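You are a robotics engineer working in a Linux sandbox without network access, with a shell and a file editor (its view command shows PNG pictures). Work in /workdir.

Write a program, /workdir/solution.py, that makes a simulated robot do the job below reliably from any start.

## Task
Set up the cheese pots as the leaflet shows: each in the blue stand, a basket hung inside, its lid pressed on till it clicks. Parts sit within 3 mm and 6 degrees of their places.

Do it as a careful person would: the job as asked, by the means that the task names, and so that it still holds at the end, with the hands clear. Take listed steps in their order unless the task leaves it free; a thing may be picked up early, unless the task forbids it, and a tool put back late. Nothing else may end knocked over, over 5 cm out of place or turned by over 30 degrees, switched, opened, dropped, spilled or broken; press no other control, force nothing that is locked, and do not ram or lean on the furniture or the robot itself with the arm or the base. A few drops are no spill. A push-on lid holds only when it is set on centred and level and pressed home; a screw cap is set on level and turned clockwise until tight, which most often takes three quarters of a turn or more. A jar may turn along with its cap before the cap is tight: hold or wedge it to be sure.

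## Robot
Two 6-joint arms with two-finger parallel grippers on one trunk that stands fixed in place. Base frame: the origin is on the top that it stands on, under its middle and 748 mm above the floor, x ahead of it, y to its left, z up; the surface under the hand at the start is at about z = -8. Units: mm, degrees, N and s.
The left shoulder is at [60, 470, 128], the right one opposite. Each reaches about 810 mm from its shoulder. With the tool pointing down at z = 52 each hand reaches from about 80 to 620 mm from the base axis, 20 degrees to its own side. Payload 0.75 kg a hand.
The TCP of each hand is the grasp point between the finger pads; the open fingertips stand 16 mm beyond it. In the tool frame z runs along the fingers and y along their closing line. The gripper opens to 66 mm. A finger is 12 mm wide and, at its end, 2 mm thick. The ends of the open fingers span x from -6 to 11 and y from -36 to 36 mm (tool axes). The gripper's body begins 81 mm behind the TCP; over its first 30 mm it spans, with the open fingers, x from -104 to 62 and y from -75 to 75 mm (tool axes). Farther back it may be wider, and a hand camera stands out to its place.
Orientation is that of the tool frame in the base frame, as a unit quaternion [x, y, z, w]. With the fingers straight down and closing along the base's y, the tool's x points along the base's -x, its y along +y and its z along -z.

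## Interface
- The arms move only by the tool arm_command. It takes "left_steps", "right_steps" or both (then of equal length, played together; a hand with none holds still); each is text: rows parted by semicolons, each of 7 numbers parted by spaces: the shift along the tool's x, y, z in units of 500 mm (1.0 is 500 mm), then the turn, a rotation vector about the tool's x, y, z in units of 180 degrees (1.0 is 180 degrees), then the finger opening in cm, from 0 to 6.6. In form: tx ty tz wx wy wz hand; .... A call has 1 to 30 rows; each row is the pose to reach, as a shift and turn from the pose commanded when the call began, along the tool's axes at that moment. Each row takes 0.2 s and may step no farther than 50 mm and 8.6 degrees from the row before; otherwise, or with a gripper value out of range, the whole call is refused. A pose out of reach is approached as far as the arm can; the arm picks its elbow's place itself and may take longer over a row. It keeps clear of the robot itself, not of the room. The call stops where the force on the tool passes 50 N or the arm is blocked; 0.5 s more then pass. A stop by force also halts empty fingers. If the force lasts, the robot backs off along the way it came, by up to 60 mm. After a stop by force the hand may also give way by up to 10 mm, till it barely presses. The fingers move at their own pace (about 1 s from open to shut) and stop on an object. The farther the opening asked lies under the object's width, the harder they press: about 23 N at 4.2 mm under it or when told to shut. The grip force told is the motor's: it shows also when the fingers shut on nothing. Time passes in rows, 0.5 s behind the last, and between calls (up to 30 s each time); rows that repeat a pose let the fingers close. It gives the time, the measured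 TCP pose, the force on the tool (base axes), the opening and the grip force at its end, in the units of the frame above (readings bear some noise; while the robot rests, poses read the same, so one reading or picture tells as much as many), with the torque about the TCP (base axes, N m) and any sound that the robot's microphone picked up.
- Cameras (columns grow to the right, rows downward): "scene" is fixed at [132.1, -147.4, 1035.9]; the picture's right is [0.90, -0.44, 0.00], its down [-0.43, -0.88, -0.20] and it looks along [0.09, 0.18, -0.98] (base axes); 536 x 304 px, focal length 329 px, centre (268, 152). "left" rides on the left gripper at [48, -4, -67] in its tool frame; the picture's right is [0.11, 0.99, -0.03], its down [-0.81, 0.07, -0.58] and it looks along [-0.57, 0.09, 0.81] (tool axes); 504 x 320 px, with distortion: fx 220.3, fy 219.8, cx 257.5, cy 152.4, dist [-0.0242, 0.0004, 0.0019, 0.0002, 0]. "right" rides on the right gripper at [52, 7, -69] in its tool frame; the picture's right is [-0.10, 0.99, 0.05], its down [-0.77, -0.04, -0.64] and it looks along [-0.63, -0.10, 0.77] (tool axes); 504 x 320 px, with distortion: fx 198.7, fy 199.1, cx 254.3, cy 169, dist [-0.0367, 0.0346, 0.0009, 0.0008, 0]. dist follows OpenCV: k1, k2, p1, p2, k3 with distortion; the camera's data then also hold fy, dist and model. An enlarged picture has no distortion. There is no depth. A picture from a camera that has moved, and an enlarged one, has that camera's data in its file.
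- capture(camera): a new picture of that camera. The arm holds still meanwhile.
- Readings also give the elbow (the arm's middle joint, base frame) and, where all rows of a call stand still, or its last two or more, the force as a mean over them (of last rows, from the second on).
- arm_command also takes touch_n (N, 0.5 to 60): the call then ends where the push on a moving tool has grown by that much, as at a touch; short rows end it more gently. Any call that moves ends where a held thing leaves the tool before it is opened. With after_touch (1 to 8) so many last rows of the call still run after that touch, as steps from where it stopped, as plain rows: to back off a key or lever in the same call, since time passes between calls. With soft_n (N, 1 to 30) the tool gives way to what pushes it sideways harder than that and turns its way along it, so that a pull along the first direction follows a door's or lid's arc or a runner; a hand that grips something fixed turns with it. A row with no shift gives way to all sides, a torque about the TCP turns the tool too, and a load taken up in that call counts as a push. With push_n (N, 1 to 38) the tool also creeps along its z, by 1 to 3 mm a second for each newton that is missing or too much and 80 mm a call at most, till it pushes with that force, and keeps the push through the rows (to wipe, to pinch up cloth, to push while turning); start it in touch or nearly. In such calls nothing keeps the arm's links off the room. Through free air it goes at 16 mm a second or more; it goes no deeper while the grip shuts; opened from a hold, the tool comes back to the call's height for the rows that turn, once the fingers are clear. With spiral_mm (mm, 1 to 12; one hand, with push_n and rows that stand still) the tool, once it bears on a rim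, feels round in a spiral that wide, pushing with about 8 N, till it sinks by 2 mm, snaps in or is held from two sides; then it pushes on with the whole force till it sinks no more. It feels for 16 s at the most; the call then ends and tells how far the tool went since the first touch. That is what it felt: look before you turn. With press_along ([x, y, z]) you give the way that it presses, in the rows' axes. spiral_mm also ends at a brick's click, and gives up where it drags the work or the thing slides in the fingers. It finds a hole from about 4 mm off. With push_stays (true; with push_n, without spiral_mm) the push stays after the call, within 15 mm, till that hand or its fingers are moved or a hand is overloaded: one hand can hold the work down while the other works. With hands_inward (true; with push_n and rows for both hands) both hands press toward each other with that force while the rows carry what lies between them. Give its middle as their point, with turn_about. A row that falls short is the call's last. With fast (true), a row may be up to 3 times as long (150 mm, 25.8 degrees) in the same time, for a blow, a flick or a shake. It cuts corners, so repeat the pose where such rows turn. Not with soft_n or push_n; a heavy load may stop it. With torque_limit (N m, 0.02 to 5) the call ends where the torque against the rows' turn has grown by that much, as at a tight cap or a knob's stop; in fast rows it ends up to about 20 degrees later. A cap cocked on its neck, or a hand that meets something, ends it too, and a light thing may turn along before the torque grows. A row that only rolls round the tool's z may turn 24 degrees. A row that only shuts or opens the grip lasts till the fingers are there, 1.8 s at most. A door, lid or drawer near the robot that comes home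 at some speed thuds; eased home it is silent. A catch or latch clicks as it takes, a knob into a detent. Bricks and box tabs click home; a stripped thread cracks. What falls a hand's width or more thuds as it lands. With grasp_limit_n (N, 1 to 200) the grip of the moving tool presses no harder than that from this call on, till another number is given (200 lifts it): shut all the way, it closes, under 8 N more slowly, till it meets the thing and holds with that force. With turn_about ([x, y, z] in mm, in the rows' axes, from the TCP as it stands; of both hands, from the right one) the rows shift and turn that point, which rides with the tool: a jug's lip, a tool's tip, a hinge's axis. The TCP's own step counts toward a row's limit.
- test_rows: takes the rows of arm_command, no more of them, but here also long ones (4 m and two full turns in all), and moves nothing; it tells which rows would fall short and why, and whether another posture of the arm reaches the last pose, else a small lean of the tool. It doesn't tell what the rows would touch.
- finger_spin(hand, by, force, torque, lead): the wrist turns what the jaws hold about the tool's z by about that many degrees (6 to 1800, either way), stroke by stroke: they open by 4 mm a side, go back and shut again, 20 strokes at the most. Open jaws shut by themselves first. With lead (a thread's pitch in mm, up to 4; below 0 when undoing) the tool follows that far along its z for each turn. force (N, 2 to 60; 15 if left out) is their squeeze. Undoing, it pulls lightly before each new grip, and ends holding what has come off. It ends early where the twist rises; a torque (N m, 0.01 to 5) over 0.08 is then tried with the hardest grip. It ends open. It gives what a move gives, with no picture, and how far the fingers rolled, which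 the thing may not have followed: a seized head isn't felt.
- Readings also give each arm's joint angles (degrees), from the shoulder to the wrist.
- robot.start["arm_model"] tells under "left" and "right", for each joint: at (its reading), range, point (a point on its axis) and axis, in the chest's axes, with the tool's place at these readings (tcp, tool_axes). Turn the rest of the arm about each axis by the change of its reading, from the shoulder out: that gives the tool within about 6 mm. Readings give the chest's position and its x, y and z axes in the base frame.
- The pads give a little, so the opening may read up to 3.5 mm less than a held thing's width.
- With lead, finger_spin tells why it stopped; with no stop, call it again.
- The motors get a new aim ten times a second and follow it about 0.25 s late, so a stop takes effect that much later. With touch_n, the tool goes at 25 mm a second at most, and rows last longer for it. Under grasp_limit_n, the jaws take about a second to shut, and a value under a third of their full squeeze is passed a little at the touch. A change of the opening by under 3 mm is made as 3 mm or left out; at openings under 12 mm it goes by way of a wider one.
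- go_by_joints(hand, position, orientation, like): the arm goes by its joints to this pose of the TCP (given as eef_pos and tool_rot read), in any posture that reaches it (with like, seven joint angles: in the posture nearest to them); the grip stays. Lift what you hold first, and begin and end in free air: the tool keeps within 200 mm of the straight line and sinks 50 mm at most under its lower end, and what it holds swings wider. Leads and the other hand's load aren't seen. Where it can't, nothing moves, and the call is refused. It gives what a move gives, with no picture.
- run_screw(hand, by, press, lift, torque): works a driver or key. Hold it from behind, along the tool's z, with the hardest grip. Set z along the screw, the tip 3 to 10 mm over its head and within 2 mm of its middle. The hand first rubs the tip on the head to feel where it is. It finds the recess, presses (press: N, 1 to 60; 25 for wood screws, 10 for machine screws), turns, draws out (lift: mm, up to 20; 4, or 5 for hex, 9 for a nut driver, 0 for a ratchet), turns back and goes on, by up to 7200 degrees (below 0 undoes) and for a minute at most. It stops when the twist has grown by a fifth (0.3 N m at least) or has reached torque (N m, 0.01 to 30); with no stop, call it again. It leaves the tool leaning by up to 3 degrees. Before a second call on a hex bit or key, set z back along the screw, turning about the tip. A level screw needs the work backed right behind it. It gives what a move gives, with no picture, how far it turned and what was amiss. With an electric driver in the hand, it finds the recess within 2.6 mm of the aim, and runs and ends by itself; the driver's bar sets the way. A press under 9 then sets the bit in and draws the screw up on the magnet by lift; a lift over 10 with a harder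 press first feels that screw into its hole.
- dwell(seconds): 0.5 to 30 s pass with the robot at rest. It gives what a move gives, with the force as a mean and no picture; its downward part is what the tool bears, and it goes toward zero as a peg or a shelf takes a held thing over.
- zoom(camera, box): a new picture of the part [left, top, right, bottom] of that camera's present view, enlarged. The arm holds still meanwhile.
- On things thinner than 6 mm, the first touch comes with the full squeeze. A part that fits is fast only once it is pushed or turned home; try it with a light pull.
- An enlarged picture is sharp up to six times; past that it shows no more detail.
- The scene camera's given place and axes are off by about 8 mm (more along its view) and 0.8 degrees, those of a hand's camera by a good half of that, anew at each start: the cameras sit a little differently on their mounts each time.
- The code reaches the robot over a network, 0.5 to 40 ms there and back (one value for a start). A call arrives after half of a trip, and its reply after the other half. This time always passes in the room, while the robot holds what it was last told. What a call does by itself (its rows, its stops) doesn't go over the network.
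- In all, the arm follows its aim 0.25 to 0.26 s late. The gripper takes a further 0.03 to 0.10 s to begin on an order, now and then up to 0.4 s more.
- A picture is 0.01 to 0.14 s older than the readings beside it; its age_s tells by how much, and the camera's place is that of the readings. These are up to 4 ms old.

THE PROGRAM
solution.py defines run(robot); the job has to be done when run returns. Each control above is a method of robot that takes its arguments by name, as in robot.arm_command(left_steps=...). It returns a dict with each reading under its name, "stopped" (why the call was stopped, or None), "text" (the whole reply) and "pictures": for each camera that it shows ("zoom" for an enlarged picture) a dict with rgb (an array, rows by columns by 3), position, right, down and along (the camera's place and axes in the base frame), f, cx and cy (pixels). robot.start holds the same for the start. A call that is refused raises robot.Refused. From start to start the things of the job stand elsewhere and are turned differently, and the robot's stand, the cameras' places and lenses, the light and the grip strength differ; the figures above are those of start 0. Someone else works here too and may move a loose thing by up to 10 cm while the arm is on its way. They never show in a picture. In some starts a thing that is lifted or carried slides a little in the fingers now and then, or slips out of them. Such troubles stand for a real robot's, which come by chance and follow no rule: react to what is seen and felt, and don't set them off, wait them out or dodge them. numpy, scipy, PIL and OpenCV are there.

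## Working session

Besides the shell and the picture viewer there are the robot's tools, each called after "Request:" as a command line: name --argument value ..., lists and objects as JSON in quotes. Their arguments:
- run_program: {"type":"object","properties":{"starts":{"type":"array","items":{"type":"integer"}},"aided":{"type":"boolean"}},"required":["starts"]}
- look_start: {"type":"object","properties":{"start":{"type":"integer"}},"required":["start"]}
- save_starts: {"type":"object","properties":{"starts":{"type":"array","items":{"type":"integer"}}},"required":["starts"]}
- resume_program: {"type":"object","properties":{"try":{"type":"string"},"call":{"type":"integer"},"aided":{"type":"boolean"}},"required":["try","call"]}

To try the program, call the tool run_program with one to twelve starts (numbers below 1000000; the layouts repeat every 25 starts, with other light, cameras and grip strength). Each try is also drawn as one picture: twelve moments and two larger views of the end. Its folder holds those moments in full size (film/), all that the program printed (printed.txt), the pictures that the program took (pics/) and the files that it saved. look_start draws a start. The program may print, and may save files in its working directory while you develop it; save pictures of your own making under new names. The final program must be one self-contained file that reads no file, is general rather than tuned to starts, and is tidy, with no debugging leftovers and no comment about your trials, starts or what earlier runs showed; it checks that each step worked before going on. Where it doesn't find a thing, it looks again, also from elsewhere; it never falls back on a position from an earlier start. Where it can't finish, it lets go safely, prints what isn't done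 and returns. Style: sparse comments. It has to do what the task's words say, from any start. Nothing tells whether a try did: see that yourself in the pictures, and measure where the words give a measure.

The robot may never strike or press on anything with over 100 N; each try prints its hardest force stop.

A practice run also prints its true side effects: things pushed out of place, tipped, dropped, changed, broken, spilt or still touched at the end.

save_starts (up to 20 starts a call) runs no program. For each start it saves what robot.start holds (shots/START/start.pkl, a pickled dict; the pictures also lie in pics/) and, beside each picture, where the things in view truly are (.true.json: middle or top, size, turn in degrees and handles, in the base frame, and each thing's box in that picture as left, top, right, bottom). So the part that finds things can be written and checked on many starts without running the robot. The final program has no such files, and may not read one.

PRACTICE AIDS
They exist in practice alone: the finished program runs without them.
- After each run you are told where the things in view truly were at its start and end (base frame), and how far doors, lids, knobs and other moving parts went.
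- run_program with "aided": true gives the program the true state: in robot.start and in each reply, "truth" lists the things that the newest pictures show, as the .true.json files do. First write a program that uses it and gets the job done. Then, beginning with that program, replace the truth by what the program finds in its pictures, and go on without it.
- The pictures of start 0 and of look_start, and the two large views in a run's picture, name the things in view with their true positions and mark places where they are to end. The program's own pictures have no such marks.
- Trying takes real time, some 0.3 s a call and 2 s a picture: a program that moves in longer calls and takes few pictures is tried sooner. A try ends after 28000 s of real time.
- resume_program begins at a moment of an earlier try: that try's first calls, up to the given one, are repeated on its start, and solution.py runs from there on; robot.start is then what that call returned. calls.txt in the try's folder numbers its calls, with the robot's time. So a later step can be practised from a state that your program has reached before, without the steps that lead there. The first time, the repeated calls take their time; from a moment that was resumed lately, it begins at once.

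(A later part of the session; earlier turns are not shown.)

Request:
run_program --starts '[1,2,3,8,12,14,16,18,20,22]' --aided true

```text
start 1: the program ran to its end; ended at 103 s after 56 calls; force stops 0; side effects: none; picture: runs/011_start1/film.png
truly, at the start (base frame, mm): blue stoneware stand middle [293.0, -32.0, 7.0], turned -94.0 degrees; brown cheese pot middle [283.0, -247.0, 24.0], turned -170.0 degrees; white draining basket middle [136.0, 152.0, 18.0], turned 147.0 degrees; brown cheese pot middle [250.0, -361.0, 24.0], turned 157.0 degrees; white draining basket middle [397.0, 160.0, 18.0], turned -59.0 degrees; brown cheese pot middle [358.0, -338.0, 24.0], turned -93.0 degrees; white draining basket middle [231.0, 211.0, 18.0], turned 123.0 degrees; brown cheese pot middle [205.0, 340.0, 24.0], turned 65.0 degrees; white draining basket middle [477.0, 37.0, 18.0], turned 117.0 degrees; green lid middle [504.0, 146.0, 4.0], turned -7.0 degrees; green lid middle [437.0, 248.0, 4.0], turned -85.0 degrees; green lid middle [485.0, -79.0, 4.0], turned 0.0 degrees; green lid middle [469.0, -229.0, 4.0], turned 102.0 degrees; cheese pot leaflet middle [656.0, 3.0, 116.0], turned -89.0 degrees
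truly, at the end (base frame, mm): blue stoneware stand middle [293.0, -32.0, 7.0], turned -94.0 degrees; brown cheese pot middle [283.0, -247.0, 24.0], turned -170.0 degrees; white draining basket middle [136.0, 152.0, 18.0], turned 147.0 degrees; brown cheese pot middle [250.0, -361.0, 24.0], turned 157.0 degrees; white draining basket middle [397.0, 160.0, 18.0], turned -59.0 degrees; brown cheese pot middle [358.0, -338.0, 24.0], turned -93.0 degrees; white draining basket middle [231.0, 211.0, 18.0], turned 123.0 degrees; brown cheese pot middle [205.0, 340.0, 24.0], turned 65.0 degrees; white draining basket middle [477.0, 37.0, 18.0], turned 117.0 degrees; green lid middle [504.0, 146.0, 4.0], turned -7.0 degrees; green lid middle [437.0, 248.0, 4.0], turned -85.0 degrees; green lid middle [485.0, -79.0, 4.0], turned 0.0 degrees; draining rack middle [592.0, -493.0, 4.0], turned -76.0 degrees; white whey tray middle [643.0, 462.0, 4.0], turned -91.0 degrees

start 2: the program ran to its end; ended at 104 s after 56 calls; force stops 0; side effects: none; picture: runs/011_start2/film.png
truly, at the start (base frame, mm): blue stoneware stand middle [230.0, -80.0, 11.0], turned 0.0 degrees; brown cheese pot middle [421.0, -124.0, 28.0], turned -87.0 degrees; white draining basket middle [147.0, -345.0, 22.0], turned -157.0 degrees; brown cheese pot middle [93.0, 104.0, 28.0], turned -120.0 degrees; white draining basket middle [324.0, 205.0, 22.0], turned -54.0 degrees; brown cheese pot middle [386.0, -410.0, 28.0], turned -108.0 degrees; white draining basket middle [351.0, 139.0, 22.0], turned -148.0 degrees; brown cheese pot middle [277.0, -457.0, 28.0], turned -144.0 degrees; white draining basket middle [320.0, -302.0, 22.0], turned -125.0 degrees; green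 lid middle [410.0, 239.0, 7.0], turned 151.0 degrees; green lid middle [415.0, 11.0, 7.0], turned 152.0 degrees; green lid middle [426.0, -267.0, 7.0], turned -78.0 degrees; green lid middle [533.0, -373.0, 7.0], turned 59.0 degrees; cheese pot leaflet middle [623.0, -92.0, 124.0], turned -96.0 degrees; white whey tray middle [628.0, 369.0, 8.0], turned -93.0 degrees
truly, at the end (base frame, mm): blue stoneware stand middle [230.0, -80.0, 11.0], turned 0.0 degrees; brown cheese pot middle [421.0, -124.0, 28.0], turned -87.0 degrees; white draining basket middle [147.0, -345.0, 22.0], turned -157.0 degrees; brown cheese pot middle [93.0, 104.0, 28.0], turned -120.0 degrees; white draining basket middle [324.0, 205.0, 22.0], turned -54.0 degrees; brown cheese pot middle [386.0, -410.0, 28.0], turned -108.0 degrees; white draining basket middle [351.0, 139.0, 22.0], turned -148.0 degrees; brown cheese pot middle [277.0, -457.0, 28.0], turned -144.0 degrees; white draining basket middle [320.0, -302.0, 22.0], turned -125.0 degrees; green lid middle [410.0, 239.0, 7.0], turned 151.0 degrees; green lid middle [415.0, 11.0, 7.0], turned 152.0 degrees; green lid middle [426.0, -267.0, 7.0], turned -78.0 degrees; green lid middle [533.0, -373.0, 7.0], turned 59.0 degrees; draining rack middle [554.0, -580.0, 7.0], turned -80.0 degrees; white whey tray middle [628.0, 369.0, 8.0], turned -93.0 degrees

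start 3: the program ran to its end; ended at 104 s after 56 calls; force stops 0; side effects: none; picture: runs/011_start3/film.png
truly, at the start (base frame, mm): blue stoneware stand middle [250.0, -34.0, 7.0], turned -94.0 degrees; brown cheese pot middle [211.0, 173.0, 24.0], turned -23.0 degrees; white draining basket middle [275.0, -196.0, 18.0], turned -82.0 degrees; brown cheese pot middle [303.0, -339.0, 24.0], turned -131.0 degrees; white draining basket middle [428.0, -30.0, 18.0], turned 40.0 degrees; brown cheese pot middle [99.0, -314.0, 24.0], turned -126.0 degrees; white draining basket middle [96.0, 270.0, 18.0], turned 151.0 degrees; brown cheese pot middle [56.0, -99.0, 24.0], turned -97.0 degrees; white draining basket middle [186.0, 319.0, 18.0], turned 176.0 degrees; green lid middle [426.0, 178.0, 3.0], turned -106.0 degrees; green lid middle [313.0, 288.0, 3.0], turned -134.0 degrees; green lid middle [399.0, -104.0, 3.0], turned -87.0 degrees; green lid middle [384.0, -218.0, 3.0], turned -71.0 degrees; cheese pot leaflet middle [589.0, 4.0, 128.0], turned -88.0 degrees
truly, at the end (base frame, mm): blue stoneware stand middle [250.0, -34.0, 7.0], turned -94.0 degrees; brown cheese pot middle [211.0, 173.0, 24.0], turned -23.0 degrees; white draining basket middle [275.0, -196.0, 18.0], turned -82.0 degrees; brown cheese pot middle [303.0, -339.0, 24.0], turned -131.0 degrees; white draining basket middle [428.0, -30.0, 18.0], turned 40.0 degrees; brown cheese pot middle [99.0, -314.0, 24.0], turned -126.0 degrees; white draining basket middle [96.0, 270.0, 18.0], turned 151.0 degrees; brown cheese pot middle [56.0, -99.0, 24.0], turned -97.0 degrees; white draining basket middle [186.0, 319.0, 18.0], turned 176.0 degrees; green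 lid middle [426.0, 178.0, 3.0], turned -106.0 degrees; green lid middle [313.0, 288.0, 3.0], turned -134.0 degrees; green lid middle [399.0, -104.0, 3.0], turned -87.0 degrees; green lid middle [384.0, -218.0, 3.0], turned -71.0 degrees; white whey tray middle [524.0, 463.0, 3.0], turned -82.0 degrees; draining rack middle [588.0, -457.0, 2.0], turned -90.0 degrees

start 8: the program ran to its end; ended at 102 s after 56 calls; force stops 0; side effects: none; picture: runs/011_start8/film.png
truly, at the start (base frame, mm): blue stoneware stand middle [223.0, 33.0, 11.0], turned -94.0 degrees; brown cheese pot middle [376.0, 40.0, 28.0], turned 70.0 degrees; white draining basket middle [154.0, 194.0, 22.0], turned -38.0 degrees; brown cheese pot middle [290.0, -248.0, 28.0], turned 20.0 degrees; white draining basket middle [59.0, -291.0, 22.0], turned 1.0 degrees; brown cheese pot middle [141.0, -179.0, 28.0], turned -115.0 degrees; white draining basket middle [393.0, -96.0, 22.0], turned 101.0 degrees; brown cheese pot middle [109.0, 283.0, 28.0], turned -47.0 degrees; white draining basket middle [205.0, 410.0, 22.0], turned -106.0 degrees; green lid middle [329.0, 169.0, 8.0], turned 83.0 degrees; green lid middle [297.0, 285.0, 8.0], turned 163.0 degrees; green lid middle [283.0, -122.0, 8.0], turned -85.0 degrees; green lid middle [202.0, -380.0, 8.0], turned 25.0 degrees; cheese pot leaflet middle [534.0, 22.0, 133.0], turned -90.0 degrees; draining rack middle [487.0, -468.0, 8.0], turned -84.0 degrees
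truly, at the end (base frame, mm): blue stoneware stand middle [223.0, 33.0, 11.0], turned -94.0 degrees; brown cheese pot middle [376.0, 40.0, 28.0], turned 70.0 degrees; white draining basket middle [154.0, 194.0, 22.0], turned -38.0 degrees; brown cheese pot middle [290.0, -248.0, 28.0], turned 20.0 degrees; white draining basket middle [59.0, -291.0, 22.0], turned 1.0 degrees; brown cheese pot middle [141.0, -179.0, 28.0], turned -115.0 degrees; white draining basket middle [393.0, -96.0, 22.0], turned 101.0 degrees; brown cheese pot middle [109.0, 283.0, 28.0], turned -47.0 degrees; white draining basket middle [205.0, 410.0, 22.0], turned -106.0 degrees; green lid middle [329.0, 169.0, 8.0], turned 83.0 degrees; green lid middle [297.0, 285.0, 8.0], turned 163.0 degrees; green lid middle [283.0, -122.0, 8.0], turned -85.0 degrees; green lid middle [202.0, -380.0, 8.0], turned 25.0 degrees; white whey tray middle [460.0, 471.0, 7.0], turned -78.0 degrees; draining rack middle [487.0, -468.0, 8.0], turned -84.0 degrees

start 12: the program ran to its end; ended at 103 s after 56 calls; force stops 0; side effects: none; picture: runs/011_start12/film.png
truly, at the start (base frame, mm): blue stoneware stand middle [325.0, -8.0, 5.0], turned -65.0 degrees; white draining basket middle [115.0, -232.0, 15.0], turned 84.0 degrees; brown cheese pot middle [86.0, 174.0, 21.0], turned -13.0 degrees; white draining basket middle [506.0, -3.0, 15.0], turned 0.0 degrees; brown cheese pot middle [283.0, -332.0, 21.0], turned -152.0 degrees; white draining basket middle [222.0, -240.0, 15.0], turned 157.0 degrees; brown cheese pot middle [192.0, 270.0, 21.0], turned -35.0 degrees; white draining basket middle [345.0, -310.0, 15.0], turned -121.0 degrees; green lid middle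 [411.0, 114.0, 2.0], turned -71.0 degrees; green lid middle [175.0, 143.0, 2.0], turned -47.0 degrees; green lid middle [451.0, -170.0, 2.0], turned 18.0 degrees; green lid middle [505.0, -294.0, 2.0], turned 87.0 degrees; cheese pot leaflet middle [638.0, 68.0, 118.0], turned -87.0 degrees
truly, at the end (base frame, mm): blue stoneware stand middle [325.0, -8.0, 5.0], turned -65.0 degrees; brown cheese pot middle [145.0, 27.0, 21.0], turned 162.0 degrees; brown cheese pot middle [86.0, 174.0, 21.0], turned -13.0 degrees; white draining basket middle [506.0, -3.0, 15.0], turned 0.0 degrees; brown cheese pot middle [283.0, -332.0, 21.0], turned -152.0 degrees; white draining basket middle [222.0, -240.0, 15.0], turned 157.0 degrees; brown cheese pot middle [192.0, 270.0, 21.0], turned -35.0 degrees; white draining basket middle [345.0, -310.0, 15.0], turned -121.0 degrees; green lid middle [411.0, 114.0, 2.0], turned -71.0 degrees; green lid middle [175.0, 143.0, 2.0], turned -47.0 degrees; green lid middle [451.0, -170.0, 2.0], turned 18.0 degrees; green lid middle [505.0, -294.0, 2.0], turned 87.0 degrees; white whey tray middle [535.0, 458.0, 2.0], turned -86.0 degrees

start 14: the program ran to its end; ended at 100 s after 56 calls; force stops 0; side effects: none; picture: runs/011_start14/film.png
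truly, at the start (base frame, mm): blue stoneware stand middle [277.0, -154.0, 13.0], turned -18.0 degrees; brown cheese pot middle [368.0, 198.0, 28.0], turned 160.0 degrees; white draining basket middle [251.0, 259.0, 23.0], turned -19.0 degrees; brown cheese pot middle [299.0, -473.0, 28.0], turned 5.0 degrees; white draining basket middle [475.0, -68.0, 23.0], turned -128.0 degrees; brown cheese pot middle [267.0, -325.0, 28.0], turned -78.0 degrees; white draining basket middle [163.0, -347.0, 23.0], turned 140.0 degrees; brown cheese pot middle [126.0, 230.0, 28.0], turned 65.0 degrees; white draining basket middle [238.0, 114.0, 23.0], turned 62.0 degrees; green lid middle [398.0, 115.0, 10.0], turned 54.0 degrees; green lid middle [358.0, 38.0, 10.0], turned 81.0 degrees; green lid middle [488.0, -204.0, 10.0], turned 177.0 degrees; green lid middle [442.0, -380.0, 10.0], turned -83.0 degrees; white whey tray middle [597.0, 408.0, 10.0], turned -88.0 degrees; draining rack middle [576.0, -532.0, 10.0], turned -134.0 degrees
truly, at the end (base frame, mm): blue stoneware stand middle [277.0, -154.0, 13.0], turned -18.0 degrees; brown cheese pot middle [368.0, 198.0, 28.0], turned 160.0 degrees; white draining basket middle [251.0, 259.0, 23.0], turned -19.0 degrees; brown cheese pot middle [299.0, -473.0, 28.0], turned 5.0 degrees; white draining basket middle [475.0, -68.0, 23.0], turned -128.0 degrees; brown cheese pot middle [267.0, -325.0, 28.0], turned -78.0 degrees; white draining basket middle [163.0, -347.0, 23.0], turned 140.0 degrees; brown cheese pot middle [126.0, 230.0, 28.0], turned 65.0 degrees; white draining basket middle [238.0, 114.0, 23.0], turned 62.0 degrees; green lid middle [398.0, 115.0, 10.0], turned 54.0 degrees; green lid middle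 [358.0, 38.0, 10.0], turned 81.0 degrees; green lid middle [488.0, -204.0, 10.0], turned 177.0 degrees; green lid middle [442.0, -380.0, 10.0], turned -83.0 degrees; draining rack middle [576.0, -532.0, 10.0], turned -134.0 degrees; white whey tray middle [597.0, 408.0, 10.0], turned -88.0 degrees

start 16: the program ran to its end; ended at 104 s after 56 calls; force stops 0; side effects: none; picture: runs/011_start16/film.png
truly, at the start (base frame, mm): blue stoneware stand middle [210.0, -67.0, 9.0], turned -100.0 degrees; brown cheese pot middle [327.0, 207.0, 26.0], turned 164.0 degrees; white draining basket middle [196.0, -289.0, 20.0], turned -79.0 degrees; brown cheese pot middle [35.0, 158.0, 26.0], turned -85.0 degrees; white draining basket middle [211.0, -426.0, 20.0], turned -16.0 degrees; brown cheese pot middle [236.0, 174.0, 26.0], turned -98.0 degrees; white draining basket middle [10.0, -114.0, 20.0], turned 98.0 degrees; brown cheese pot middle [166.0, 126.0, 26.0], turned -130.0 degrees; white draining basket middle [26.0, -298.0, 20.0], turned 60.0 degrees; green lid middle [398.0, 15.0, 5.0], turned 97.0 degrees; green lid middle [400.0, -78.0, 5.0], turned 1.0 degrees; green lid middle [301.0, -275.0, 5.0], turned 79.0 degrees; green lid middle [332.0, -408.0, 5.0], turned 14.0 degrees; cheese pot leaflet middle [588.0, -83.0, 118.0], turned -94.0 degrees; draining rack middle [522.0, -516.0, 5.0], turned -100.0 degrees
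truly, at the end (base frame, mm): blue stoneware stand middle [210.0, -67.0, 9.0], turned -100.0 degrees; brown cheese pot middle [327.0, 207.0, 26.0], turned 164.0 degrees; white draining basket middle [196.0, -289.0, 20.0], turned -79.0 degrees; brown cheese pot middle [35.0, 158.0, 26.0], turned -85.0 degrees; white draining basket middle [211.0, -426.0, 20.0], turned -16.0 degrees; brown cheese pot middle [236.0, 174.0, 26.0], turned -98.0 degrees; white draining basket middle [10.0, -114.0, 20.0], turned 98.0 degrees; brown cheese pot middle [166.0, 126.0, 26.0], turned -130.0 degrees; white draining basket middle [26.0, -298.0, 20.0], turned 60.0 degrees; green lid middle [398.0, 15.0, 5.0], turned 97.0 degrees; green lid middle [400.0, -78.0, 5.0], turned 1.0 degrees; green lid middle [301.0, -275.0, 5.0], turned 79.0 degrees; green lid middle [332.0, -408.0, 5.0], turned 14.0 degrees; draining rack middle [522.0, -516.0, 5.0], turned -100.0 degrees; white whey tray middle [532.0, 371.0, 5.0], turned -85.0 degrees

start 18: the program ran to its end; ended at 104 s after 56 calls; force stops 0; side effects: none; picture: runs/011_start18/film.png
truly, at the start (base frame, mm): blue stoneware stand middle [251.0, 104.0, 9.0], turned -55.0 degrees; brown cheese pot middle [259.0, 486.0, 26.0], turned -116.0 degrees; white draining basket middle [358.0, 303.0, 20.0], turned -94.0 degrees; brown cheese pot middle [379.0, -200.0, 26.0], turned -162.0 degrees; white draining basket middle [503.0, -75.0, 20.0], turned -94.0 degrees; brown cheese pot middle [368.0, 456.0, 26.0], turned -10.0 degrees; white draining basket middle [331.0, -110.0, 20.0], turned 51.0 degrees; brown cheese pot middle [225.0, -119.0, 26.0], turned -9.0 degrees; white draining basket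 middle [305.0, 542.0, 20.0], turned 158.0 degrees; green lid middle [446.0, 137.0, 6.0], turned -161.0 degrees; green lid middle [164.0, 346.0, 6.0], turned -123.0 degrees; green lid middle [456.0, 54.0, 6.0], turned 139.0 degrees; green lid middle [142.0, -193.0, 6.0], turned -61.0 degrees; cheese pot leaflet middle [618.0, 278.0, 121.0], turned -84.0 degrees; draining rack middle [621.0, -320.0, 7.0], turned -97.0 degrees
truly, at the end (base frame, mm): blue stoneware stand middle [251.0, 104.0, 9.0], turned -55.0 degrees; brown cheese pot middle [259.0, 486.0, 26.0], turned -116.0 degrees; white draining basket middle [358.0, 303.0, 20.0], turned -94.0 degrees; brown cheese pot middle [379.0, -200.0, 26.0], turned -162.0 degrees; white draining basket middle [503.0, -75.0, 20.0], turned -94.0 degrees; brown cheese pot middle [368.0, 456.0, 26.0], turned -10.0 degrees; white draining basket middle [331.0, -110.0, 20.0], turned 51.0 degrees; brown cheese pot middle [225.0, -119.0, 26.0], turned -9.0 degrees; white draining basket middle [305.0, 542.0, 20.0], turned 158.0 degrees; green lid middle [446.0, 137.0, 6.0], turned -161.0 degrees; green lid middle [164.0, 346.0, 6.0], turned -123.0 degrees; green lid middle [456.0, 54.0, 6.0], turned 139.0 degrees; green lid middle [142.0, -193.0, 6.0], turned -61.0 degrees; white whey tray middle [539.0, 649.0, 6.0], turned -82.0 degrees; cheese pot leaflet middle [618.0, 278.0, 121.0], turned -84.0 degrees; draining rack middle [621.0, -320.0, 7.0], turned -97.0 degrees

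start 20: the program ran to its end; ended at 100 s after 56 calls; force stops 0; side effects: none; picture: runs/011_start20/film.png
truly, at the start (base frame, mm): blue stoneware stand middle [100.0, -171.0, 6.0], turned -103.0 degrees; brown cheese pot middle [240.0, -198.0, 23.0], turned 51.0 degrees; white draining basket middle [136.0, 107.0, 17.0], turned 87.0 degrees; brown cheese pot middle [104.0, 283.0, 23.0], turned -122.0 degrees; white draining basket middle [-104.0, -219.0, 17.0], turned 35.0 degrees; brown cheese pot middle [234.0, -294.0, 23.0], turned 56.0 degrees; white draining basket middle [115.0, -319.0, 17.0], turned -176.0 degrees; brown cheese pot middle [218.0, 217.0, 23.0], turned 134.0 degrees; white draining basket middle [-17.0, 115.0, 17.0], turned -101.0 degrees; green lid middle [240.0, 44.0, 3.0], turned -175.0 degrees; green lid middle [275.0, 153.0, 3.0], turned -87.0 degrees; green lid middle [203.0, -383.0, 3.0], turned -3.0 degrees; green lid middle [245.0, -470.0, 3.0], turned -15.0 degrees; draining rack middle [362.0, -581.0, 3.0], turned -125.0 degrees; white whey tray middle [474.0, 336.0, 4.0], turned -95.0 degrees; cheese pot leaflet middle [448.0, -129.0, 133.0], turned -94.0 degrees
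truly, at the end (base frame, mm): blue stoneware stand middle [100.0, -171.0, 6.0], turned -103.0 degrees; brown cheese pot middle [256.0, -115.0, 23.0], turned 51.0 degrees; white draining basket middle [136.0, 107.0, 17.0], turned 87.0 degrees; brown cheese pot middle [104.0, 283.0, 23.0], turned -122.0 degrees; white draining basket middle [-104.0, -219.0, 17.0], turned 35.0 degrees; brown cheese pot middle [234.0, -294.0, 23.0], turned 56.0 degrees; white draining basket middle [115.0, -319.0, 17.0], turned -176.0 degrees; brown cheese pot middle [218.0, 217.0, 23.0], turned 134.0 degrees; white draining basket middle [-17.0, 115.0, 17.0], turned -101.0 degrees; green lid middle [240.0, 44.0, 3.0], turned -175.0 degrees; green lid middle [275.0, 153.0, 3.0], turned -87.0 degrees; green lid middle [203.0, -383.0, 3.0], turned -3.0 degrees; green lid middle [245.0, -470.0, 3.0], turned -15.0 degrees; draining rack middle [362.0, -581.0, 3.0], turned -125.0 degrees; white whey tray middle [474.0, 336.0, 4.0], turned -95.0 degrees; cheese pot leaflet middle [448.0, -129.0, 133.0], turned -94.0 degrees

start 22: the program ran to its end; ended at 104 s after 56 calls; force stops 0; side effects: none; picture: runs/011_start22/film.png
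truly, at the start (base frame, mm): blue stoneware stand middle [264.0, -138.0, 12.0], turned -90.0 degrees; brown cheese pot middle [630.0, 73.0, 29.0], turned 128.0 degrees; white draining basket middle [355.0, -482.0, 23.0], turned 60.0 degrees; brown cheese pot middle [305.0, 166.0, 29.0], turned 66.0 degrees; white draining basket middle [453.0, 57.0, 23.0], turned -143.0 degrees; brown cheese pot middle [291.0, -315.0, 29.0], turned 117.0 degrees; white draining basket middle [207.0, 254.0, 23.0], turned 79.0 degrees; brown cheese pot middle [454.0, -346.0, 29.0], turned 42.0 degrees; white draining basket middle [218.0, -438.0, 23.0], turned -116.0 degrees; green lid middle [196.0, 64.0, 8.0], turned 19.0 degrees; green lid middle [297.0, 76.0, 8.0], turned -81.0 degrees; green lid middle [455.0, -263.0, 8.0], turned 101.0 degrees; green lid middle [439.0, -108.0, 8.0], turned -72.0 degrees; cheese pot leaflet middle [639.0, -192.0, 133.0], turned -94.0 degrees; white whey tray middle [664.0, 333.0, 8.0], turned -94.0 degrees
truly, at the end (base frame, mm): blue stoneware stand middle [264.0, -138.0, 12.0], turned -90.0 degrees; brown cheese pot middle [630.0, 73.0, 29.0], turned 128.0 degrees; white draining basket middle [355.0, -482.0, 23.0], turned 60.0 degrees; brown cheese pot middle [305.0, 166.0, 29.0], turned 66.0 degrees; white draining basket middle [453.0, 57.0, 23.0], turned -143.0 degrees; brown cheese pot middle [291.0, -315.0, 29.0], turned 117.0 degrees; white draining basket middle [207.0, 254.0, 23.0], turned 79.0 degrees; brown cheese pot middle [454.0, -346.0, 29.0], turned 42.0 degrees; white draining basket middle [218.0, -438.0, 23.0], turned -116.0 degrees; green lid middle [196.0, 64.0, 8.0], turned 19.0 degrees; green lid middle [297.0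, 76.0, 8.0], turned -81.0 degrees; green lid middle [455.0, -263.0, 8.0], turned 101.0 degrees; green lid middle [439.0, -108.0, 8.0], turned -72.0 degrees; draining rack middle [573.0, -598.0, 7.0], turned -102.0 degrees
```

```bash
cd /workdir; cat runs/011*/dbg.txt | head -24
```

```text
[21] left [ 0.55  3.76 -0.87] [-0.55 -0.6   1.22] [-0.35 -0.9   0.81] down [1.68 0.26 0.09]
[27] left [-0.06 -1.5  -1.8 ] [0.24 0.02 1.  ] [-0.72  0.79 -1.64] down [ 1.27 -0.16  1.  ]
[48] right [1.1  0.92 0.91] [-0.12  0.37  0.8 ] [-1.1  -0.12 -0.4 ] down [ 1.32 -0.15 -0.59]
[54] right [-0.28  0.5  -1.98] [ 1.37 -0.21 -0.23] [-0.67  0.02  0.14] down [-0.78  0.    0.27]
[21] left [0.48 2.45 1.18] [ 0.26 -1.36 -0.22] [-0.71  0.82 -0.03] down [-0.62 -0.27 -1.36]
[27] left [-0.62 -0.45 -1.82] [ 0.21 -0.22  0.86] [ 0.7   0.8  -0.61] down [-0.81  0.07  0.38]
[48] right [0.52 1.43 0.71] [-0.43 -0.96 -1.02] [ 1.14  0.71 -0.19] down [-0.86 -0.64  1.47]
[54] right [-0.42 -0.99 -0.71] [0.3  0.72 0.46] [ 0.3  -0.65 -0.27] down [-0.5   0.14 -0.5 ]
[21] left [-0.2   1.79  1.7 ] [0.4  0.42 0.19] [ 0.32  0.08 -0.29] down [-0.09 -0.34 -0.24]
[27] left [-0.58 -0.41 -1.28] [-0.35  0.98 -0.53] [-0.28 -0.64  0.29] down [ 0.54 -0.28  0.63]
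[48] right [-0.36  0.43  0.67] [0.66 0.83 0.88] [-0.75  0.29 -1.59] down [ 0.89 -0.47  1.28]
[54] right [ 2.34 -0.65 -2.32] [-0.09 -1.24  0.4 ] [-0.63  0.56  0.32] down [-0.06  0.05 -0.09]
[21] left [-0.9   2.79  0.66] [ 1.15 -1.13 -0.63] [ 0.55  0.85 -0.4 ] down [-0.93 -0.61  2.38]
[27] left [-2.37 -2.29 -0.28] [ 0.58  1.   -0.25] [-0.83 -1.21  0.79] down [ 0.7  -0.78 -0.62]
[48] right [0.7  1.91 0.79] [-0.59 -0.66  0.01] [ 0.24  0.29 -0.27] down [-0.74 -0.79  0.98]
[54] right [ 0.27 -1.15 -0.62] [-0.57 -0.02  0.25] [0.39 0.54 0.19] down [ 0.13 -0.9  -0.4 ]
[21] left [-1.41  1.6  -3.09] [1.91 0.38 2.1 ] [ 0.33 -0.33  1.92] down [-0.13 -0.31 -0.49]
[27] left [-2.02 -1.01 -1.9 ] [-0.03 -0.29  0.18] [-0.06  0.38 -0.49] down [ 0.48 -0.04  0.47]
[48] right [-0.32  0.84  0.29] [-0.17  0.99  0.61] [-0.14  0.23 -1.52] down [ 0.64 -0.61  1.23]
[54] right [ 1.61 -1.1   0.52] [-0.06 -0.57 -0.48] [-0.23  0.49 -0.43] down [ 0.62 -0.02  0.24]
[21] left [0.27 1.58 0.9 ] [-0.21  0.59 -1.99] [ 0.66 -0.91  1.93] down [ 0.04 -0.81  0.1 ]
[27] left [-1.67 -0.68 -2.15] [-0.27  0.28  1.39] [ 0.44 -1.42 -1.87] down [-0.73  0.12  1.46]
[48] right [ 1.71  2.09 -0.88] [-1.01 -1.06 -0.31] [0.04 0.61 0.01] down [-0.85 -0.07  1.56]
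[54] right [ 0.95 -0.57 -0.27] [-0.15 -0.4   0.32] [-0.76  0.63  0.09] down [ 0.19 -1.76 -0.28]
```

```bash
cd /workdir && ls dev dev/src runs | head -100 && cat dev/mk.sh && cat dev/src/1_arm.py
```

```text
dev:
all.pkl
an1.py
an2.py
an3.py
an4.py
an5.py
an6.py
an7.py
cams.py
fing.pkl
geo.py
kin.py
m0.png
m1.png
m2.png
mk.sh
mont.py
rec.py
src
t.png
tile.py
truth.py
u.png
vis0.py
x_id.py
x_survey.py
xlib.py

dev/src:
1_arm.py

runs:
002_start1
004_start7
005_start9
006_start7
007_start0
007_start3
007_start6
008_start20
009_start9
010_start34
010_start9
011_start1
011_start12
011_start14
011_start16
011_start18
011_start2
011_start20
011_start22
011_start3
011_start8
#!/bin/bash
cd /workdir/dev; cat src/*.py "$@" > ../solution.py; python3 -m py_compile ../solution.py
"""Sets up the cheese pots: pots into the stand, baskets into the pots, lids pressed on.

Lengths are in mm, angles in radians unless named otherwise; poses are 4x4 matrices.
"""
import itertools

import cv2
import numpy as np
from numpy.linalg import inv, norm, solve
from scipy.spatial.transform import Rotation

DEG = np.pi / 180
UP = np.array([0.0, 0.0, 1.0])


def turn(vector):
    return cv2.Rodrigues(np.array(vector, float))[0]


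def rz(angle):
    c, s = np.cos(angle), np.sin(angle)
    return np.array([[c, -s, 0], [s, c, 0], [0, 0, 1]])


def ry(angle):
    c, s = np.cos(angle), np.sin(angle)
    return np.array([[c, 0, s], [0, 1, 0], [-s, 0, c]])


def frame(position, axes=np.eye(3)):
    pose = np.eye(4)
    pose[:3, :3], pose[:3, 3] = axes, position
    return pose


def apply(pose, points):
    return np.asarray(points) @ pose[:3, :3].T + pose[:3, 3]


def raised(pose, height):
    return frame(UP * height) @ pose


def bearing(vector):
    return np.arctan2(vector[1], vector[0])


def heading(angle):
    return np.array([np.cos(angle), np.sin(angle), 0.0])


class Arm:
    """One arm as its motors read it, moved with allowance for joint sag and stiction."""

    OPEN = 66.0
    DRAG = np.array([0.1, 0.42, 0.42, 0.05, 0.15, 0.1]) * DEG
    SWING = np.array([0.9, 0, 0, -1.4, 0, 1.5]) * DEG

    def __init__(self, robot, name):
        self.robot, self.name = robot, name
        self.side = 1 if name == "left" else -1
        model = robot.start["arm_model"][name]
        joints = np.array([model["point"][i] for i in (1, 3, 5)] + [model["tcp"]])
        self.shoulder = joints[0] + robot.start["chest position"]
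        self.upper, self.fore, self.hand = norm(np.diff(joints, axis=0), axis=1)
        self.opening = self.OPEN
        self.read(robot.start)
        self.goal, self.way = self.q, np.zeros(6)

    def read(self, reply):
        angles = np.delete(reply[self.name + "_joint angles"], 2)
        signs = [-self.side, 1, 1, -self.side, 1, -self.side]
        q = (angles * signs + [0, 11.22, -11.22, 0, 0, 0]) * DEG
        # The TCP reading is finer than the joint readings.
        jac = self.jacobian(q)
        miss = reply[self.name + "_eef_pos"] - self.forward(q)[:3, 3]
        self.q = q + jac.T @ solve(jac @ jac.T + 130.0**2 * np.eye(3), miss)
        self.pose = self.forward(self.q)
        self.width = reply[self.name + "_grip_width"]
        self.force = np.array(reply.get(self.name + "_mean force", reply[self.name + "_ft_force"]))
        self.reply = reply

    def forward(self, q):
        upper = rz(q[0]) @ ry(q[1])
        fore = upper @ ry(q[2])
        tool = fore @ rz(q[3]) @ ry(q[4]) @ rz(q[5])
        reach = self.upper * upper[:, 2] + self.fore * fore[:, 2] + self.hand * tool[:, 2]
        return frame(self.shoulder + reach, tool)

    def jacobian(self, q):
        here = self.forward(q)[:3, 3]
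        return np.array([self.forward(q + step)[:3, 3] - here for step in 1e-5 * np.eye(6)]).T / 1e-5

    def bend(self, out, up):
        """Shoulder and elbow angles that put the wrist at this place in the arm's plane."""
        cosine = (out**2 + up**2 - self.upper**2 - self.fore**2) / (2 * self.upper * self.fore)
        elbow = np.arccos(np.clip(cosine, -1, np.cos(10 * DEG)))
        lean = np.arctan2(self.fore * np.sin(elbow), self.upper + self.fore * np.cos(elbow))
        return np.arctan2(out, up) - lean, elbow

    def inverse(self, pose):
        wrist = apply(pose, [0, 0, -self.hand]) - self.shoulder
        waist = bearing(wrist)
        shoulder, elbow = self.bend(norm(wrist[:2]), wrist[2])
        m = (rz(waist) @ ry(shoulder + elbow)).T @ pose[:3, :3]
        pitch = np.arccos(np.clip(m[2, 2], -1, 1))
        return np.array([waist, shoulder, elbow, bearing(m[:, 2]), pitch, np.arctan2(m[2, 1], -m[2, 0])])

    def reaches(self, pose):
        _, shoulder, elbow, twist, pitch, roll = self.inverse(pose) / DEG
        return (20 < elbow < 158 and shoulder < 78 and abs(twist) < 70
                and 12 < pitch < 120 and abs(roll) < 160)

    @staticmethod
    def sag(q):
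        upper, fore, hand = np.sin(np.cumsum(q[[1, 2, 4]]))
        return np.array([0, 0.8 * upper + 0.7 * fore, 0.45 * fore, 0, 0.35 * hand, 0]) * DEG

    def between(self, start, end, share):
        """Joints part way along a path that is straight in the arm's own plane."""
        q = start + share * (end - start)
        tips = []
        for joints in (start, end):
            slopes = np.cumsum(joints[[1, 2, 4]])
            tips.append(np.array([np.sin(slopes), np.cos(slopes)]) @ [self.upper, self.fore, self.hand])
        slope = q[1] + q[2] + q[4]
        wrist = tips[0] + share * (tips[1] - tips[0]) - self.hand * np.array([np.sin(slope), np.cos(slope)])
        q[1], q[2] = self.bend(*wrist)
        q[4] = slope - q[1] - q[2]
        return q

    def aim(self):
        """The joint command that brings the arm to its goal, coming the way it last went."""
        return self.goal + self.DRAG * self.way - self.sag(self.goal)

    def send(self, aims):
        """Plays joint commands, one a row; the first is the one that stands now."""
        poses = [self.forward(aims[0])]
        for last, aim in zip(aims, aims[1:]):
            step = inv(poses[-1]) @ self.forward(aim)
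            angle = Rotation.from_matrix(step[:3, :3]).magnitude()
            count = int(max(norm(step[:3, 3]) / 46, angle / (8 * DEG))) + 1
            poses += [self.forward(last + (aim - last) * (i + 1) / count) for i in range(count)]
        for first in range(0, len(poses) - 1, 30):
            rows = []
            for pose in poses[first + 1:first + 31]:
                step = inv(poses[first]) @ pose
                spin = Rotation.from_matrix(step[:3, :3]).as_rotvec() / np.pi
                rows.append(" ".join(f"{v:.6f}" for v in [*step[:3, 3] / 500, *spin, self.opening / 10]))
            self.read(self.robot.arm_command(**{self.name + "_steps": "; ".join(rows)}))
            if self.reply["stopped"]:
                self.goal, self.way = self.q, np.zeros(6)
                return False
        return True

    def route(self, end, shares):
        """Advances the goal to `end` and gives the joint commands on the way."""
        start, aims = self.goal, []
        for share in shares:
            q = self.between(start, end, share)
            self.way = np.clip(self.way + (q - self.goal) / (0.12 * DEG), -1, 1)
            self.goal = q
            aims.append(self.aim())
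        return aims

    def glide(self, end, pace):
        step = inv(self.forward(self.goal)) @ self.forward(end)
        swing = max(Rotation.from_matrix(step[:3, :3]).magnitude(), abs(end - self.goal)[5])
        count = int(max(norm(step[:3, 3]) / pace, swing / (5 * DEG))) + 2
        return self.route(end, (1 - np.cos(np.pi * np.arange(1, count + 1) / count)) / 2)

    def move(self, *poses, pace=28.0):
        """Goes through the poses at about `pace` mm a row; false if the call was stopped."""
        aims = [self.aim()]
        for pose in poses:
            aims += self.glide(self.inverse(pose), pace)
        return self.send(aims + aims[-1:])

    def settle(self, pose):
        """Comes down on a pose in free air, every joint always from the same side.

        Sticking joints jump past small corrections, but they repeat a run-up well.
        """
        aims = [self.aim()] + self.glide(self.inverse(raised(pose, 16)) + self.SWING, 20)
        aims += self.route(self.inverse(pose), np.linspace(0, 1, 7))
        went = self.send(aims + aims[-1:])
        self.goal = self.q
        return went

    def grip(self, opening):
        self.opening = float(np.clip(opening, 0, self.OPEN))
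        self.send([self.aim()] * 3)
```

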